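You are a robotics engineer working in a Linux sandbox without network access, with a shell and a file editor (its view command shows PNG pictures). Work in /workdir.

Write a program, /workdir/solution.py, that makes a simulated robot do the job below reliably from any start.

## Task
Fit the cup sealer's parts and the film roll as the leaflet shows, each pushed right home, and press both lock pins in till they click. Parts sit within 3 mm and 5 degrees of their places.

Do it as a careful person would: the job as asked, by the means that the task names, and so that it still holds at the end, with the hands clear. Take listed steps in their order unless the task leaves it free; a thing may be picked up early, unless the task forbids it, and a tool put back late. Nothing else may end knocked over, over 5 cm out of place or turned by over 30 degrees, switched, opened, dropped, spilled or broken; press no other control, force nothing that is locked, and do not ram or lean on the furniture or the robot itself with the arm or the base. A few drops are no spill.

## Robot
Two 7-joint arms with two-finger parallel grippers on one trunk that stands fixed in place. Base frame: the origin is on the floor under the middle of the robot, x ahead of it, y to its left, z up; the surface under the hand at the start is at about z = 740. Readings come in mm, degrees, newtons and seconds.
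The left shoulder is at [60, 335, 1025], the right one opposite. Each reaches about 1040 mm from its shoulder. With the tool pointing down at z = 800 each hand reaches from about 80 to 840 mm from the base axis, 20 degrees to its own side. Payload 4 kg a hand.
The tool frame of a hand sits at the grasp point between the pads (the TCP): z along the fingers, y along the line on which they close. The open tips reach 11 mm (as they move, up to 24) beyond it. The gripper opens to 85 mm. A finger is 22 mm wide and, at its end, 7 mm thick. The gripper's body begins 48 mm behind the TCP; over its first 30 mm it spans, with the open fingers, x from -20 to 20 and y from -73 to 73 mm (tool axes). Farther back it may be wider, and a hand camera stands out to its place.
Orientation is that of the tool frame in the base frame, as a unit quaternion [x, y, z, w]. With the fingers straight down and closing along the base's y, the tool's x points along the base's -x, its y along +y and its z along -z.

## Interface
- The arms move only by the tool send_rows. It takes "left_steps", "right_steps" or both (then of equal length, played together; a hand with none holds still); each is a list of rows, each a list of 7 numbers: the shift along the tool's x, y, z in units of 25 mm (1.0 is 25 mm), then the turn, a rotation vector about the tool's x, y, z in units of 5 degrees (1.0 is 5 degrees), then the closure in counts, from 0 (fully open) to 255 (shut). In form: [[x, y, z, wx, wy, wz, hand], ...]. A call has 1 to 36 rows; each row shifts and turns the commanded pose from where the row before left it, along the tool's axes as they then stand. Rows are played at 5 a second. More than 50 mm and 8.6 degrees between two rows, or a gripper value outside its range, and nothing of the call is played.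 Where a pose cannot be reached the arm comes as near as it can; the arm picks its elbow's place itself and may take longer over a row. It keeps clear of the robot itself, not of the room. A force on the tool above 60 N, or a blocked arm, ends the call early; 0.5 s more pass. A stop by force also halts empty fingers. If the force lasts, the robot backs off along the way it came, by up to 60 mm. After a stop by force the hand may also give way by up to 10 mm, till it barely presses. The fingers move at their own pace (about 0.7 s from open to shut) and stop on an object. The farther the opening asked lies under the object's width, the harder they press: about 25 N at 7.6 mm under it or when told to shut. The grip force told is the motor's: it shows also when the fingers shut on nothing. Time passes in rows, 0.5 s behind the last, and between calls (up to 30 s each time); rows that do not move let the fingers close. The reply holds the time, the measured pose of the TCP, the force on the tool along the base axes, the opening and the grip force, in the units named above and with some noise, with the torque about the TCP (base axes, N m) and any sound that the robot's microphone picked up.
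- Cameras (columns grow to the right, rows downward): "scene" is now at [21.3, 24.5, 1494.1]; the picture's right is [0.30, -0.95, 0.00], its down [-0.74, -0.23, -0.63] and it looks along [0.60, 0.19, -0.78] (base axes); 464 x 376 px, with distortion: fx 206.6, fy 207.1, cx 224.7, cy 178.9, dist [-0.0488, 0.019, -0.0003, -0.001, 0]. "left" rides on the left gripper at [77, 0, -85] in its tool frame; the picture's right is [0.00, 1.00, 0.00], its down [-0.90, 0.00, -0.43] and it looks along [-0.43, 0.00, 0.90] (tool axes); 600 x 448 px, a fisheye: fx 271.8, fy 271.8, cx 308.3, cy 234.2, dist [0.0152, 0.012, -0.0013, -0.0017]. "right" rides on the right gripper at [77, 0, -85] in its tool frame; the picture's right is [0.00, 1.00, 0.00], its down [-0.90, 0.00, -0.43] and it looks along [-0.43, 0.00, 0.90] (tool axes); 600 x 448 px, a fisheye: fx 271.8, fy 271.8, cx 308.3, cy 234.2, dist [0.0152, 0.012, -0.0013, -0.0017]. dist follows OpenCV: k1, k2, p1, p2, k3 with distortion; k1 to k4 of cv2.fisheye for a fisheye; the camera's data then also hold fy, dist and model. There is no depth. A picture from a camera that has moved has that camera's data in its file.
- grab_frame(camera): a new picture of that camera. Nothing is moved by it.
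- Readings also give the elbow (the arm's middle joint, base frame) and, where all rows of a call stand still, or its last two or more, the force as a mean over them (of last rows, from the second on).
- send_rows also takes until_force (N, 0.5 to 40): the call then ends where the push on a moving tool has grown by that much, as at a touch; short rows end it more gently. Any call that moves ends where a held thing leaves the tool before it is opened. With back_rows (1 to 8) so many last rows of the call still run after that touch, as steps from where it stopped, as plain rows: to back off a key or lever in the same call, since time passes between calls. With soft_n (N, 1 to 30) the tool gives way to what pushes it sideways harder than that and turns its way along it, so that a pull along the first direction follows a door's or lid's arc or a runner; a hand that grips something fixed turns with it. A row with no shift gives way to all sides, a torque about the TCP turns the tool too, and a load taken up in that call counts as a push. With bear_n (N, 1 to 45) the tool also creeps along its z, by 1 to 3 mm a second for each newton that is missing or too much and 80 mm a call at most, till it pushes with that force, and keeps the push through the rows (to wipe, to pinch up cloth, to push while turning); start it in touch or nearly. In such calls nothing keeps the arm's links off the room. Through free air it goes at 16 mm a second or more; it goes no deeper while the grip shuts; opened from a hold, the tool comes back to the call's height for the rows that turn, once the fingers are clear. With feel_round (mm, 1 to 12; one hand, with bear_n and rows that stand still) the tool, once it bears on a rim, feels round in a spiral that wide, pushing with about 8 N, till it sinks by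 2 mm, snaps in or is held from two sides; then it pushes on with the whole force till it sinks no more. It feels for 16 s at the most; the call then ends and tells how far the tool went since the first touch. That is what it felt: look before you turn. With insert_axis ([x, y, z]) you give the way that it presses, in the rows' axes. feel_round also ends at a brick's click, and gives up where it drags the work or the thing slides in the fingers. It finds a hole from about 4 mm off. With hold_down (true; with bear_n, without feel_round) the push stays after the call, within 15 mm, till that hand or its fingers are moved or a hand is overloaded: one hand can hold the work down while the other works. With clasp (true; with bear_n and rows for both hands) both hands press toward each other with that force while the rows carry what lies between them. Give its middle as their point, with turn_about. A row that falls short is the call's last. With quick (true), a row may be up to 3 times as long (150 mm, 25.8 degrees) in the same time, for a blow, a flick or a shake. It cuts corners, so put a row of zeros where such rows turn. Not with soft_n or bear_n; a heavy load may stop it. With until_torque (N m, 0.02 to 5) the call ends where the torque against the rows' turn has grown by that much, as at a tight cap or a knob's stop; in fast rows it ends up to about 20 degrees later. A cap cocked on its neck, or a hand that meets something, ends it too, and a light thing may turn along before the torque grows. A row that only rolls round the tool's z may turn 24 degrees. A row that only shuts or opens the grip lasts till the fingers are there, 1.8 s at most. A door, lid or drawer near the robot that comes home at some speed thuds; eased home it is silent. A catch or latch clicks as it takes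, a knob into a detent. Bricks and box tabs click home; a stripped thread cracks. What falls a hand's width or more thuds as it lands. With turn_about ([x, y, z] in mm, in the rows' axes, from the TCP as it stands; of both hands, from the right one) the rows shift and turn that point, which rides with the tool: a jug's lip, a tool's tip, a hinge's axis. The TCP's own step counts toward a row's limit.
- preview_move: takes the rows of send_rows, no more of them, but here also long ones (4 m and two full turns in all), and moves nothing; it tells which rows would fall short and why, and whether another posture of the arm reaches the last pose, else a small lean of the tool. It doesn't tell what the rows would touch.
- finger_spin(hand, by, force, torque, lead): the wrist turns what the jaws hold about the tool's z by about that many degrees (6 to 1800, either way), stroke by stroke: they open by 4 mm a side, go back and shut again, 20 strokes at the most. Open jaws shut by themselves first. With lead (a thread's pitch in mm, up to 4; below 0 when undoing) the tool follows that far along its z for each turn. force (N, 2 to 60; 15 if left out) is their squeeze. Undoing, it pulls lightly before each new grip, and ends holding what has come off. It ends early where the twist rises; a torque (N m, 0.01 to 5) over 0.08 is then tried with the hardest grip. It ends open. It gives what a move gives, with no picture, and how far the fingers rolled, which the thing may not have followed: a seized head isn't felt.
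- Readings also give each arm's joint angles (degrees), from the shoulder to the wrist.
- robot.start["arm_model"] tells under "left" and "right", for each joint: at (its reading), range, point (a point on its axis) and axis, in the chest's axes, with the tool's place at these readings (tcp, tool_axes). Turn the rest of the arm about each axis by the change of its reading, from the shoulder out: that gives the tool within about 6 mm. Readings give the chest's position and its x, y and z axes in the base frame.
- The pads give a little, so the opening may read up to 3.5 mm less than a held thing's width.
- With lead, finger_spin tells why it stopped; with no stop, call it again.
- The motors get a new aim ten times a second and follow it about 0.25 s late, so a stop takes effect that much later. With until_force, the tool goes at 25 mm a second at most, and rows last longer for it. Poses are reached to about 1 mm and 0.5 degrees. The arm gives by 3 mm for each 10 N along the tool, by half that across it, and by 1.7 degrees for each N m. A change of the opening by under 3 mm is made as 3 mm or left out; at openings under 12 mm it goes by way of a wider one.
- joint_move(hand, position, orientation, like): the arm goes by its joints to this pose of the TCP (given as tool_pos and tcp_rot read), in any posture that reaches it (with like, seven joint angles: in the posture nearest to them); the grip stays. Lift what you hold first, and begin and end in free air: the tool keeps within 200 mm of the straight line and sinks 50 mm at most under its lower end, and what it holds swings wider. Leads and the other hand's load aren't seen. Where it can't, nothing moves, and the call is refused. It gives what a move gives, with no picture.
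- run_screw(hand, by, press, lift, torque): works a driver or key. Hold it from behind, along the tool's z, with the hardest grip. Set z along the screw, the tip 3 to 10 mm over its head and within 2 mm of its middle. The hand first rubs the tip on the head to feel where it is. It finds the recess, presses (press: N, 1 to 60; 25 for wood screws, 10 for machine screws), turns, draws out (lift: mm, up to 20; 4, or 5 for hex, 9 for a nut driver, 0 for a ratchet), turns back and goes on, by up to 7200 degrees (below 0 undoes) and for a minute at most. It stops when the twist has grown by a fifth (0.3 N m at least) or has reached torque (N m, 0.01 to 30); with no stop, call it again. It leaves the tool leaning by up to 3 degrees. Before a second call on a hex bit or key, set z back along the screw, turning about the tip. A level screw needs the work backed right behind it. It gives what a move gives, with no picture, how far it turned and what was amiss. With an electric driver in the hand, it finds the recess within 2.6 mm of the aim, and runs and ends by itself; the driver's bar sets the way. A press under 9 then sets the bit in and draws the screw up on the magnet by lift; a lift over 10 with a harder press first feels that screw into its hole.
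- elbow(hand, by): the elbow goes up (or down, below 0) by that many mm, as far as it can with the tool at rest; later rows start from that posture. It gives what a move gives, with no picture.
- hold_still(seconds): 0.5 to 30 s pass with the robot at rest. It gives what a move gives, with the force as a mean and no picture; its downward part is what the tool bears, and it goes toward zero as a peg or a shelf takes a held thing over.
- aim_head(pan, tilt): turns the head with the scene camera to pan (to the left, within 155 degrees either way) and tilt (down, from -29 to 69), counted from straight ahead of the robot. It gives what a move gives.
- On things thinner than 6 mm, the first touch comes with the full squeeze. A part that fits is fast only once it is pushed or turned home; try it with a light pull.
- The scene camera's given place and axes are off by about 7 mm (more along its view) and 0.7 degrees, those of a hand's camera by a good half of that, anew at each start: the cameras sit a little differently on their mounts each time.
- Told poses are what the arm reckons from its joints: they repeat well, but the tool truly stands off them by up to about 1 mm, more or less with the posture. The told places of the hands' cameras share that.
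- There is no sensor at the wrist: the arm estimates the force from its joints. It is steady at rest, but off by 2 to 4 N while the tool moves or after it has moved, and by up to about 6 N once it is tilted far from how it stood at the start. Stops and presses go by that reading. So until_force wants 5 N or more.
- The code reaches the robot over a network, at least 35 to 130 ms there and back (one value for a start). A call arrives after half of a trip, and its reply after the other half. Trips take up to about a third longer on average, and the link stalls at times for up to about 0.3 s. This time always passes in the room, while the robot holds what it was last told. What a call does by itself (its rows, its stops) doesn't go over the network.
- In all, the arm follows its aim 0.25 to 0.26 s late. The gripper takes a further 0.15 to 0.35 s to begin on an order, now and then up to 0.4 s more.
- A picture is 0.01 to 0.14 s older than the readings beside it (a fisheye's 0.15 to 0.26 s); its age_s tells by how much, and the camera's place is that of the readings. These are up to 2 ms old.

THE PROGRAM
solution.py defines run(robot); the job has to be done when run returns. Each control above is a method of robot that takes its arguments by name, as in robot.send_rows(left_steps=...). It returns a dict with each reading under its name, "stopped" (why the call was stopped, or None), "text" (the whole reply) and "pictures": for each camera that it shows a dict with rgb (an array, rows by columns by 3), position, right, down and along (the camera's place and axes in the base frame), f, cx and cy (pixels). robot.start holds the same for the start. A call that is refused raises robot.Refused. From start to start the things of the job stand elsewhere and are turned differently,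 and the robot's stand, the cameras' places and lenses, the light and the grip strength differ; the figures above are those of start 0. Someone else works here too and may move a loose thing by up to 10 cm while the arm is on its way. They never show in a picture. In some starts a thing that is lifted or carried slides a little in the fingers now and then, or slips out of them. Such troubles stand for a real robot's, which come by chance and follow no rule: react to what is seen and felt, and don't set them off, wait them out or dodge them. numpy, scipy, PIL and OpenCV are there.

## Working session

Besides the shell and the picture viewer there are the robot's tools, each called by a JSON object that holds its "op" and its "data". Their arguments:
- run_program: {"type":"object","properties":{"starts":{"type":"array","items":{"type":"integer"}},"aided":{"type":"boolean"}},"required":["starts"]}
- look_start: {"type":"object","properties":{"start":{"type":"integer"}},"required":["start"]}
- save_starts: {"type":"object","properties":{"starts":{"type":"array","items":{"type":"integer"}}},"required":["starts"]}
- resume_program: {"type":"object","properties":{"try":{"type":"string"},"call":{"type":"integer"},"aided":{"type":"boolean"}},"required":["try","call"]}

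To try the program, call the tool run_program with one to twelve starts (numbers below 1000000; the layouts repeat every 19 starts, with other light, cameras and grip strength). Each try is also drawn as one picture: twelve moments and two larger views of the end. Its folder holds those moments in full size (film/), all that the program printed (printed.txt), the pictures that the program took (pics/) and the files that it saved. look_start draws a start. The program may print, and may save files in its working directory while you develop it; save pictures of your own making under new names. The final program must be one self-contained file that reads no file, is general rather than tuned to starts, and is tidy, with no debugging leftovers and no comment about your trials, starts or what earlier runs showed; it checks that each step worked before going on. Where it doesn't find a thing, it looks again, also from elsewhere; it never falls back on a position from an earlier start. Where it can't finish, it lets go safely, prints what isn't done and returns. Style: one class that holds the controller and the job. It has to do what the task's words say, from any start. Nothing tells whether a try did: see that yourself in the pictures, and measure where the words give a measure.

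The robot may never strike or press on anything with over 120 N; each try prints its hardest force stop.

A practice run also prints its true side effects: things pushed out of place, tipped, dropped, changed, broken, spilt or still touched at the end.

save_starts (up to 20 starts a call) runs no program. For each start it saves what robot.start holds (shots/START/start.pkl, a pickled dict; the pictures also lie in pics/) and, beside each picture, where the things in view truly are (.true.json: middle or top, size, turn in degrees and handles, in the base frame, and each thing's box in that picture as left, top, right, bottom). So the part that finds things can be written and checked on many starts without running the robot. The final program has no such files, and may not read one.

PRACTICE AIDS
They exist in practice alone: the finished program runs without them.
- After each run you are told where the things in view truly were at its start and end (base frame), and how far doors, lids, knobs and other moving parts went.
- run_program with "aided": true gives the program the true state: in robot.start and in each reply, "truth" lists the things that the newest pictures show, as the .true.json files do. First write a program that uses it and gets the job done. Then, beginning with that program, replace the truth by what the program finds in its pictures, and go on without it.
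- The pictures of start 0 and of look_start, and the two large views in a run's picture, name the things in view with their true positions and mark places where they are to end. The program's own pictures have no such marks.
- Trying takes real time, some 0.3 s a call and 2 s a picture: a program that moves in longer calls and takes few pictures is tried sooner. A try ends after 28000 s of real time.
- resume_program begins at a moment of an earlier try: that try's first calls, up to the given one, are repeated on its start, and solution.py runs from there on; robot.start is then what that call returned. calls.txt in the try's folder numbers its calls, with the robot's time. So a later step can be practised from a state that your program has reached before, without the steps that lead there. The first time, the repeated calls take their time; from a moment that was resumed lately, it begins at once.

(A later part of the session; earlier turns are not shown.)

```bash
cd /workdir; wc -l dev/p*.py; cat dev/mk.sh
```

```text
   291 dev/p1_geom.py
   396 dev/p2_vis.py
   175 dev/p3_models.py
   293 dev/p4_job.py
   457 dev/p4_old.py
   142 dev/p5_find.py
   446 dev/p6_fit.py
   285 dev/p6_old.py
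    15 dev/pick_data.py
  2500 total
#!/bin/bash
cd /workdir/dev; cat p1_geom.py p2_vis.py p3_models.py p4_job.py p5_find.py p6_fit.py "$@" > ../solution.py; python -m py_compile ../solution.py && rm -rf ../__pycache__
```

```bash
cd /workdir/dev; cat p6_fit.py
```

```text
    # ---- keeping track of things

    def track(self, thing, views, before):
        """Measures a loose thing anew and gives how clearly the last picture shows it.

        If that is much less clearly than before, the thing counts as missing."""
        floor, upright, reaches = lowest(thing.kind, thing.pose), thing.pose[2, 2] > 0.9, (14, 8, 5, 3, 2)
        solids = PARTS[thing.kind][2 * (upright and thing.kind == "pin"):]  # its shank then mirrors the table
        tries = [(self.refine(thing, solids, views, reaches, floor - level, 0.5, 0.2), 0.015 * abs(floor - level) / len(views))
                 for level in (TABLE_Z, TABLE_Z + TRAY_FLOOR)]
        if not (upright and thing.kind in ("roller", "pin")):
            tries.append((self.refine(thing, solids, views, reaches, 0, 2, 2), 0.15))
        T, fit = max(tries, key=lambda one: agreement(one[0][1]) - one[1])[0]
        if agreement(fit, -1) < max(0.28, 0.5 * before) and fit.points[-1] > 12:
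            self.reject(thing)
            raise RuntimeError(f"the {thing.kind} is no longer where it was seen")
        thing.pose = T
        return agreement(fit, -1)

    def side_views(self, hand, thing):
        """Pictures of a part that lies, from both its sides: only so does its height show."""
        middle, across = carry(thing.pose, PARTS[thing.kind][-1].middle), unit(cross(thing.pose[:3, 2], Z))
        views = [self.view_from(hand, middle, side * across + 1.4 * Z, 230) for side in (-1, 1)]
        return [view for view in views if view]

    def forget(self, thing):
        self.loose = [other for other in self.loose if other is not thing]

    def reject(self, thing):
        self.forget(thing)
        self.rejected.append(thing)

    def track_sealer(self, views, load=()):
        """Measures the sealer anew, for pushes may shift it; gives its pose as these pictures' arm reckons it."""
        fit = self.fit_sealer(views, self.sealer, (0.6, 0.6, 0.4, 0.05, 0.05, 0.12), (6, 4, 3, 2), load)
        if max(agreement(fit, i) for i in range(len(views))) < 0.5 and self.sealer_state != "checked":
            self.sealer_state = "doubtful"
            raise RuntimeError("the sealer may have been shifted")
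        seen = self.sealer @ twist(fit.x)
        self.sealer = self.sealer @ twist(fit.x * (1, 1, 0, 0, 0, 1))
        return seen

    def load(self, hand, side_views=()):
        held, into_tool = self.held[hand], inverse(self.tool(hand))
        return Load([CAMERA_MOUNT @ self.mounts[hand]] + [into_tool @ self.eye(view) for view in side_views], PARTS[held.kind],
                    held.pose, held.grasp.hold, [(solids, into_tool @ T) for solids, T in self.bodies()])

    def look_across(self, hand):
        """A picture of a held part by the other hand, as nearly along the way from pad to pad as can be; or None."""
        held, other, T = self.held[hand], HANDS[hand == "left"], self.tool(hand)
        marks = carry(T @ held.pose, balls_of(PARTS[held.kind])[:, :3])
        middle, own = marks.mean(0), carry_balls(T[None], self.balls(hand)[:len(hand_balls(0))])[0]
        own = np.vstack([own, link_balls(joint_frames(self.arms[hand], self.joints(hand))[0])[0]])
        offsets, costs = [], []
        for way in (heading(a, rise) for a in range(0, 360, 20) for rise in (0, 20, 40, 60)):
            for distance in (260, 340, 430) if abs(way @ T[:3, 1]) > 0.55 else ():
                eye = middle + distance * way
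                hidden = behind_balls(own, eye, marks)
                for solids, place in self.bodies():
                    hidden |= blocked(solids, carry(inverse(place), eye), carry(inverse(place), marks))
                if hidden.mean() < 0.6:
                    offsets.append(distance * way)
                    costs.append(100 * (1 - abs(way @ T[:3, 1]) + hidden.mean()) + distance / 4)
        view = self.view_of_point(other, middle, offsets, costs, range(0, 360, 90))
        self.park(other)
        return view

    def track_held(self, hand, view):
        """Measures anew how the held part sits in the fingers, and gives its slide since the last look.

        The hand's own camera shows whether it may have slid; the other hand's then shows how."""
        held = self.held[hand]
        least = {"pan": 7, "pin": 2}.get(held.kind, 3)
        slide, clear = seek_slide([view], self.load(hand), least)
        plain = held.kind == "roll" and clear > 0.6  # it fills much of the picture
        if (slide.any() or clear < 0.3 or held.doubted) and not plain:
            side, held.doubted = self.look_across(hand), False
            if side:
                slide, clear = seek_slide([view, side], self.load(hand, [side]), least)
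        if clear < (0.35 if slide.any() else 0.2):
            if self.regripped or held.kind == "pin":
                return np.zeros(7)
            held.firm = False
            raise RuntimeError(f"the {held.kind} is not to be made out between the fingers")
        held.pose = slid(self.load(hand), slide).pose
        return slide

    # ---- planning a step

    def pick_paths(self, thing, grasp):
        """The tool's ways down to a thing for each of its turns, and the room that the hand has on them."""
        ends = np.array([thing.pose @ turn(Z, spin) @ grasp.pose for spin in SPINS[thing.kind]])
        paths = np.array([shift(z=z) @ ends for z in (100, 70, 40, 20, 0)]).swapaxes(0, 1)
        floor = lowest(thing.kind, thing.pose)
        room = np.minimum(self.tool_room(finger_balls(grasp.opening), paths, self.bodies(thing), floor - 12),
                          self.tool_room(BODY_BALLS, paths, self.bodies())).min(1)
        return Paths(paths, np.where(self.tool_room(finger_balls(grasp.width), ends, [], floor) > 0, room, -1))

    def fit_paths(self, step, way, short, grip, opening, part=None):
        """The tool's ways to a part's place and off it again for each of its turns, and the room on them."""
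        end = way[-1] + step.out * (short - step.out @ way[-1])
        corners = [pose(offset) for offset in (*way, end, end + LIFT_OFF * step.home[:3, 2])]
        places = self.sealer @ np.array(corners[:1] + [T for A, B in zip(corners, corners[1:]) for T in line(A, B, 30)]) @ step.home
        paths = np.array([places @ turn(Z, spin) @ grip for spin in FIT_SPINS[step.kind]])
        bodies = self.bodies(part)
        beside = bodies[:-len(self.machine(part))]
        room = np.full(len(paths), self.tool_room(balls_of(PARTS[step.kind]), places, beside, 0).min())
        for k in range(len(places) - 1, -1, -1):
            left = room > 2
            room[left] = np.min([room[left], self.tool_room(BODY_BALLS, paths[left, k], bodies),
                                 self.tool_room(finger_balls(opening), paths[left, k], bodies) + 3], 0)
        if step.kind != "roll":
            return Paths(paths, room)
        lever = cross(carry(places[0], PARTS["roll"][0].middle) - paths[:, 0, :3, 3], paths[:, 0, :3, 1])[:, 2]
        return Paths(paths, room, 0.05 * np.maximum(np.abs(lever) - 25, 0) ** 2)  # its weight would twist it between the pads

    def best_of(self, hand, groups, least=5):
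        """For groups of paths: each group's best path as its cost, its index and its posture."""
        paths, room, extra = (np.concatenate(a) for a in zip(*((g.poses, g.room, g.cost + 0 * g.room) for g in groups)))
        free = room > least
        q, cost = np.zeros((len(paths), 7)), np.full(len(paths), np.inf)
        q[free], cost[free] = self.postures_for(hand, paths[free])
        cost = (cost + extra + 3 * np.maximum(16 - room, 0)).reshape(len(groups), -1)
        return [(c.min(), c.argmin(), qs[c.argmin()]) for c, qs in zip(cost, q.reshape(len(groups), -1, 7))]

    def plans(self, step):
        """The ways in which a hand can pick one of the loose parts for a step and then fit it, best first."""
        things, grasps = [thing for thing in self.loose if thing.kind == step.kind], GRASPS[step.kind]
        picks, found = [], []
        for thing in things:
            paths = [self.pick_paths(thing, grasp) for grasp in grasps]
            picks += [(i, Plan(grasps[i].cost + cost, thing, hand, grasps[i], SPINS[step.kind][k], q))
                      for hand in HANDS for i, (cost, k, q) in enumerate(self.best_of(hand, paths)) if np.isfinite(cost)]
        for way, short, extra in approaches(step):
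            paths = {i: self.fit_paths(step, way, short, grasps[i].pose, slack_grip(grasps[i]), things[0] if len(things) == 1 else None)
                     for i in {i for i, _ in picks}}
            for hand in {plan.hand for _, plan in picks}:
                tried = sorted({i for i, plan in picks if plan.hand == hand})
                costs = {i: best[0] + extra for i, best in zip(tried, self.best_of(hand, [paths[i] for i in tried]))}
                found += [plan._replace(cost=plan.cost + costs[i]) for i, plan in picks
                          if plan.hand == hand and np.isfinite(costs[i])]
            if found and min(plan.cost for plan in found) < 90:
                break
        return sorted(found, key=lambda plan: plan.cost)

    # ---- handling a part

    def pick(self, plan):
        """Goes down to a loose part, watching it on the way, grips it and lifts it."""
        thing, hand, grasp = plan.thing, plan.hand, plan.grasp
        self.park(HANDS[hand == "left"])
        self.set_grip(hand, grasp.opening)
        views = self.side_views(hand, thing) if thing.pose[2, 2] < 0.9 else []
        if not self.travel(hand, plan.posture):
            raise RuntimeError(f"the {hand} hand finds no way to the {thing.kind}")
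        above, clear = self.tool(hand), 0
        try:
            for height in (45, 14, 0):
                views.append(self.picture(hand))
                clear = self.track(thing, views, clear)
                goal = thing.pose @ turn(Z, plan.spin) @ grasp.pose
                change = untwist(inverse(above) @ shift(z=100) @ goal)
                if np.linalg.norm(change[:3]) > 14 or np.linalg.norm(change[3:]) > 8:
                    raise RuntimeError(f"the {thing.kind} stands otherwise than planned for")
                self.settle_at(hand, shift(z=height) @ goal)
            self.set_grip(hand, 0)
            self.forget(thing)
            if not max(grasp.width - 4, 0.5 * grasp.width) < self.opening(hand) < grasp.width + 4:
                self.set_grip(hand, grasp.opening)
                raise RuntimeError(f"the fingers did not close on the {thing.kind} as they should")
            self.held[hand] = SimpleNamespace(kind=thing.kind, width=self.opening(hand), grasp=grasp, pose=inverse(grasp.pose),
                                              origin=thing.pose @ turn(Z, plan.spin), posture=plan.posture, firm=True, doubted=False)
            settling = fit_load([self.picture(hand)], self.load(hand), (0.7, 0.7, 0.2, 0.1), (4, 3, 2))
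            self.held[hand].pose = slid(self.load(hand), settling * (thing.kind != "pin")).pose
        finally:
            self.nudge(hand, 40 * Z, 8)
            self.nudge(hand, Z * max(above[2, 3] - self.tool(hand)[2, 3], 0), 15)
        if self.track_held(hand, self.picture(hand))[1] > {"outer disc": 3.5, "ring": 3.5, "pin": 9}.get(thing.kind, 6):
            self.held[hand].firm = False
            raise RuntimeError(f"the {thing.kind} has sunk in the fingers")

    def let_go(self, hand, away, sag=0.0):
        """Opens the fingers, follows the part down as far as it may sag, and draws them back."""
        held, self.held[hand] = self.held[hand], None
        self.set_grip(hand, slack_grip(held.grasp))
        if sag:
            self.nudge(hand, -sag * Z, 2)
        self.nudge(hand, LIFT_OFF * away, 5)

    def put_back(self, hand):
        """Sets the held part down where it was taken from."""
        held, self.regripped = self.held[hand], True
        grasp = held.grasp._replace(pose=inverse(held.pose), opening=slack_grip(held.grasp))
        cost, i, posture = self.best_of(hand, [self.pick_paths(SimpleNamespace(kind=held.kind, pose=held.origin), grasp)], 2)[0]
        spin, posture = (SPINS[held.kind][i], posture) if np.isfinite(cost) else (0, held.posture)
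        if not self.travel(hand, posture):
            raise RuntimeError(f"the {hand} hand finds no way to put the {held.kind} back")
        above = self.tool(hand)
        self.track_held(hand, self.picture(hand))
        goal = held.origin @ turn(Z, spin) @ inverse(held.pose)
        self.glide(hand, shift(z=85) @ goal, 6, until_force=9)
        if not self.press(hand, goal, Z, PEG + 7, 4, 8) and held.kind == "roller" and held.origin[2, 2] > 0.9:
            self.settle_at(hand, shift(z=PEG + 7) @ goal)
            self.enter(hand, goal, Z, PEG)
        for pace in (2, 1):
            self.press(hand, goal, Z, -8, pace, 6)
        self.loose.append(SimpleNamespace(kind=held.kind, pose=held.origin @ turn(Z, spin)))
        self.let_go(hand, Z)
        self.glide(hand, above, 12)

    def place(self, hand, step):
        """Brings the held part before its place, lines it up by sight, slides it on and lets go.

        Tells whether it was felt to come home; None if it slid in the fingers and was drawn back."""
        held, options = self.held[hand], []
        for way, short, extra in approaches(step):
            cost, i, q = self.best_of(hand, [self.fit_paths(step, way, short, inverse(held.pose), slack_grip(held.grasp))], 2)[0]
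            options.append((cost + extra, way, short, FIT_SPINS[step.kind][i], q))
        for cost, way, short, spin, posture in sorted(options, key=lambda option: option[0]):
            if np.isfinite(cost) and self.travel(hand, posture):
                break
        else:
            raise RuntimeError(f"the {hand} hand finds no way to the place of the {step.name}")
        sealer, views, trail, entered = self.sealer, [], [self.tool(hand)], False
        free = way[:-1] if step.kind == "pan" else way

        def goal(offset):
            return sealer @ pose(offset) @ step.home @ turn(Z, spin) @ inverse(held.pose)

        try:
            for offset in (*free[1:], free[-1]):
                views.append(self.picture(hand))
                was = held.pose
                if self.track_held(hand, views[-1]).any():
                    if step.kind == "pan":
                        trail = [T @ was @ inverse(held.pose) for T in trail]
                    return None
                sealer = self.track_sealer(views, [(PARTS[held.kind], T @ held.pose) for T in trail])
                self.settle_at(hand, goal(offset))
                trail.append(self.tool(hand))
            home, out = goal((0, 0, 0)), sealer[:3, :3] @ step.out
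            if step.kind == "pan":
                entered = self.lay_down(hand, goal(way[-1] * (1, 1, 0)))
            else:
                entered = self.enter(hand, home, out, step.travel)
            if not entered:
                raise RuntimeError(f"the {step.kind} does not find its way in")
            felt = self.slide_home(hand, step, home, out, short)
            left = self.short_of(hand, home, out) * (not felt)
            least, most = {"pan": (-8, 70), "pin": (-np.inf, 10)}.get(step.kind, (-8, step.travel - 8))
            if not (least < left < most and self.borne(hand)):
                raise RuntimeError(f"the {step.kind} does not go in as it should")
            self.fitted[step.name] = SimpleNamespace(kind=step.kind, pose=pose(max(left, 0) * step.out) @ step.home)
            self.let_go(hand, sealer[:3, :3] @ step.home[:3, 2], 3.5 * (step.kind == "roll"))
            trail = [goal(way[0])]
            return felt
        except RuntimeError:
            held.doubted = self.sealer_state != "doubtful"
            if entered and not self.held[hand] and step.name not in self.fitted:  # it has slipped out, but may have stayed on
                left = np.clip(self.short_of(hand, home, out), 0, step.travel)
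                self.fitted[step.name] = SimpleNamespace(kind=step.kind, pose=pose(left * step.out) @ step.home)
            raise
        finally:
            for T in trail[::-1]:
                self.glide(hand, T, 12)

    def borne(self, hand):
        """Tells whether the sealer bears the held part; only a roller is thin enough to pass beside its shaft."""
        if self.held[hand].kind != "roller":
            return True
        start = self.tool(hand)
        stopped = self.nudge(hand, -10 * Z, 1, until_force=7)
        self.glide(hand, start, 3)
        return bool(stopped)

    def short_of(self, hand, home, out):
        return (self.tool(hand)[:3, 3] - home[:3, 3]) @ out

    def press(self, hand, home, out, short, pace, limit):
        """Moves against the way out till the tool is so far short of home; tells whether a force stopped it first."""
        left = self.short_of(hand, home, out) - short
        return left > 0.5 and bool(self.nudge(hand, -left * out, pace, until_force=limit))

    def enter(self, hand, home, out, rim):
        """Gets the held part past the rim that lies so far short of home; if it meets that, it tries all round."""
        spacing, depth, enough = (1.3, 12, 12) if self.held[hand].kind == "pin" else (2.5, 7, 5)
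        across = aimed((0, 0, 0), out, X + Z)[:3, :3] * spacing
        for i, probe in enumerate(PROBES):
            if i > 1:
                self.nudge(hand, 3.5 * out)
                self.glide(hand, pose(across @ probe + out * max(self.short_of(hand, home, out), rim - 2)) @ home, 4)
            if not self.press(hand, home, out, rim - depth, 1 if i else 1.5, 6) or self.short_of(hand, home, out) < rim - enough:
                return True
        return False

    def lay_down(self, hand, down):
        """Lowers the held pan between its rails till it just clears the base."""
        if not self.enter(hand, down, Z, RAIL_Z - BASE_Z):
            return False
        self.press(hand, down, Z, -4, 1, 5)
        self.nudge(hand, 0.7 * Z)
        return True

    def slide_home(self, hand, step, home, out, short=0):
        """Drives a part on till it is so far short of its place; with none, tells whether it was felt to stop there."""
        firm = PIN_PUSH if step.kind == "pin" else SLIDE_PUSH
        stuck = all(self.press(hand, home, out, max(short, 6), pace, firm) for pace in (4, 2, 2))
        if short or (stuck and self.short_of(hand, home, out) > 9):
            return False
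        for _ in range(2):
            stopped = self.press(hand, home, out, -6 - firm, 1.3, firm)
            if step.kind == "pin" and self.clicked:
                return True
            if not stopped or self.short_of(hand, home, out) < 2.5:
                return stopped and self.short_of(hand, home, out) > -4
        return False

    def bring_hand(self, groups, grasps):
        """Brings a hand to the start of the best path in some groups, one for each grasp; gives its choices, or None."""
        options = [(cost + grasp.cost + 30 * (self.tool(hand)[2, 3] > HIGH - 20), hand, grasp, i, q) for hand in HANDS
                   for grasp, (cost, i, q) in zip(grasps, self.best_of(hand, groups)) if np.isfinite(cost)]
        for _, hand, grasp, i, posture in sorted(options, key=lambda option: option[0])[:3]:
            self.park(HANDS[hand == "left"])
            self.set_grip(hand, grasp.opening)
            if self.travel(hand, posture):
                return hand, grasp, i
        return None

    def push(self, step):
        """Pushes a part home with the finger tips; tells whether it was felt home, or None if no hand gets at it."""
        part, pushes = self.fitted[step.name], PUSHES[step.kind]
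        for run_up in (30, 10):
            start = step.out * (max((part.pose - step.home)[:3, 3] @ step.out, step.travel - pushes[0].pose[2, 3] + 15) + run_up)
            chosen = self.bring_hand([self.fit_paths(step, [start], 0, push.pose, push.opening, part) for push in pushes], pushes)
            if chosen:
                break
        else:
            return None
        hand, push, spin = chosen[0], chosen[1], FIT_SPINS[step.kind][chosen[2]]
        sealer = self.track_sealer([self.picture(hand)])
        home, out = sealer @ step.home @ turn(Z, spin) @ push.pose, sealer[:3, :3] @ step.out
        before = pose(sealer[:3, :3] @ start) @ home
        self.settle_at(hand, before)
        try:
            felt, left = self.slide_home(hand, step, home, out), self.short_of(hand, home, out)
            part.pose = pose(max(left, 0) * (not felt) * step.out) @ step.home
            if left < -8:
                del self.fitted[step.name]
                raise RuntimeError(f"the {step.kind} is not on the sealer")
            return felt
        finally:
            self.glide(hand, before, 10)

    def make_room(self):
        """If the leaflet stands before the spindles, draws the sealer's front a little toward the robot by its ring holder."""
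        lanes = [chain((x, SPINDLE_TIP, SPINDLE_Z), (x, SPINDLE_TIP - 300, SPINDLE_Z), 5) for x in (-SPINDLE_X, SPINDLE_X)]
        if self.sealer_turned or clearance(carry_balls(self.sealer[None], np.vstack(lanes)), self.fixtures, 100)[0] > 75:
            return
        side = -np.sign(self.sealer[0, 0])
        corners = [self.sealer @ shift(side * x, HOLDER_Y, HOLDER_Z + z) for x, z in ((0, 35), (0, -16), (30, -16), (95, -16))]
        groups = []
        for hook in HOOKS:
            paths = np.array([[corner @ turn(Z, spin) @ hook.pose for corner in corners] for spin in range(0, 360, 30)])
            groups.append(Paths(paths, self.tool_room(hand_balls(0), paths[:, :3], self.bodies()).min(1) + 5))
        chosen = self.bring_hand(groups, HOOKS)
        if chosen:
            hand, start = chosen[0], self.tool(chosen[0])
            self.settle_at(hand, shift(z=-51) @ start)
            self.sealer_turned, self.sealer_state = True, "doubtful"
            self.nudge(hand, (corners[3] - corners[1])[:3, 3], 3, until_force=25)
            self.nudge(hand, (corners[1] - corners[2])[:3, 3], 6)
            self.nudge(hand, 75 * Z)
            self.sealer = self.sealer @ shift(y=150) @ turn(Z, 13 * side) @ shift(y=-150)
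            self.find_sealer_again()

    # ---- the job

    def seat(self, step, felt):
        """Sees to it that a part is right home; one on a shaft may have followed the fingers as they let go."""
        if felt and (step.kind in ("pan", "ring", "pin")):
            return
        pushed = self.push(step)
        if not (felt if pushed is None else pushed):
            raise RuntimeError("it is not right home")

    def fetch(self, step, tried):
        """Picks up a part for a step, not by the ways tried already if there are others; gives the hand."""
        if step.kind == "ring":
            self.make_room()
        if self.missing():
            self.look_for_missing([self.picture(hand) for hand in HANDS], OVERVIEWS)
        plans = self.plans(step)
        if not plans:
            for thing in [thing for thing in self.loose if thing.kind == step.kind]:
                self.reject(thing)
            raise RuntimeError("no hand finds a way to pick it and fit it")
        plan = min(plans, key=lambda p: p.cost + 15 * tried.count((p.hand, id(p.grasp))))
        tried.append((plan.hand, id(plan.grasp)))
        self.pick(plan)
        return plan.hand

    def complete(self, step):
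        """Does a step, taking it up again after troubles; tells whether it is done."""
        tried, setbacks, felt = [], 0, False
        self.sealer_state, self.clicked, self.regripped = "known", False, False
        for _ in range(12):
            try:
                if self.sealer_state == "doubtful":
                    self.find_sealer_again()
                hand = next((hand for hand in HANDS if self.held[hand]), None)
                if hand and (setbacks > 1 or not self.held[hand].firm):
                    self.put_back(hand)
                    hand = None
                if step.name not in self.fitted:
                    if hand is None:
                        hand, setbacks = self.fetch(step, tried), 0
                    felt = False
                    felt = self.place(hand, step)
                    setbacks += 0.4 * (felt is None)
                if step.name in self.fitted:
                    self.seat(step, felt)
                    return True
            except RuntimeError as trouble:
                print(f"{step.name}: {trouble}")
                setbacks += self.sealer_state != "doubtful"
        return False

    def run(self):
        to_do = list(STEPS)
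        try:
            self.survey()
            while to_do and self.complete(to_do[0]):
                to_do.pop(0)
            for hand in HANDS:
                if self.held[hand]:
                    self.put_back(hand)
            for hand in HANDS:
                self.park(hand)
        except RuntimeError as trouble:
            print(trouble)
        print("Not done: " + ", ".join(step.name for step in to_do) if to_do else "All parts are fitted.")


def run(robot):
    SealerAssembly(robot).run()
```

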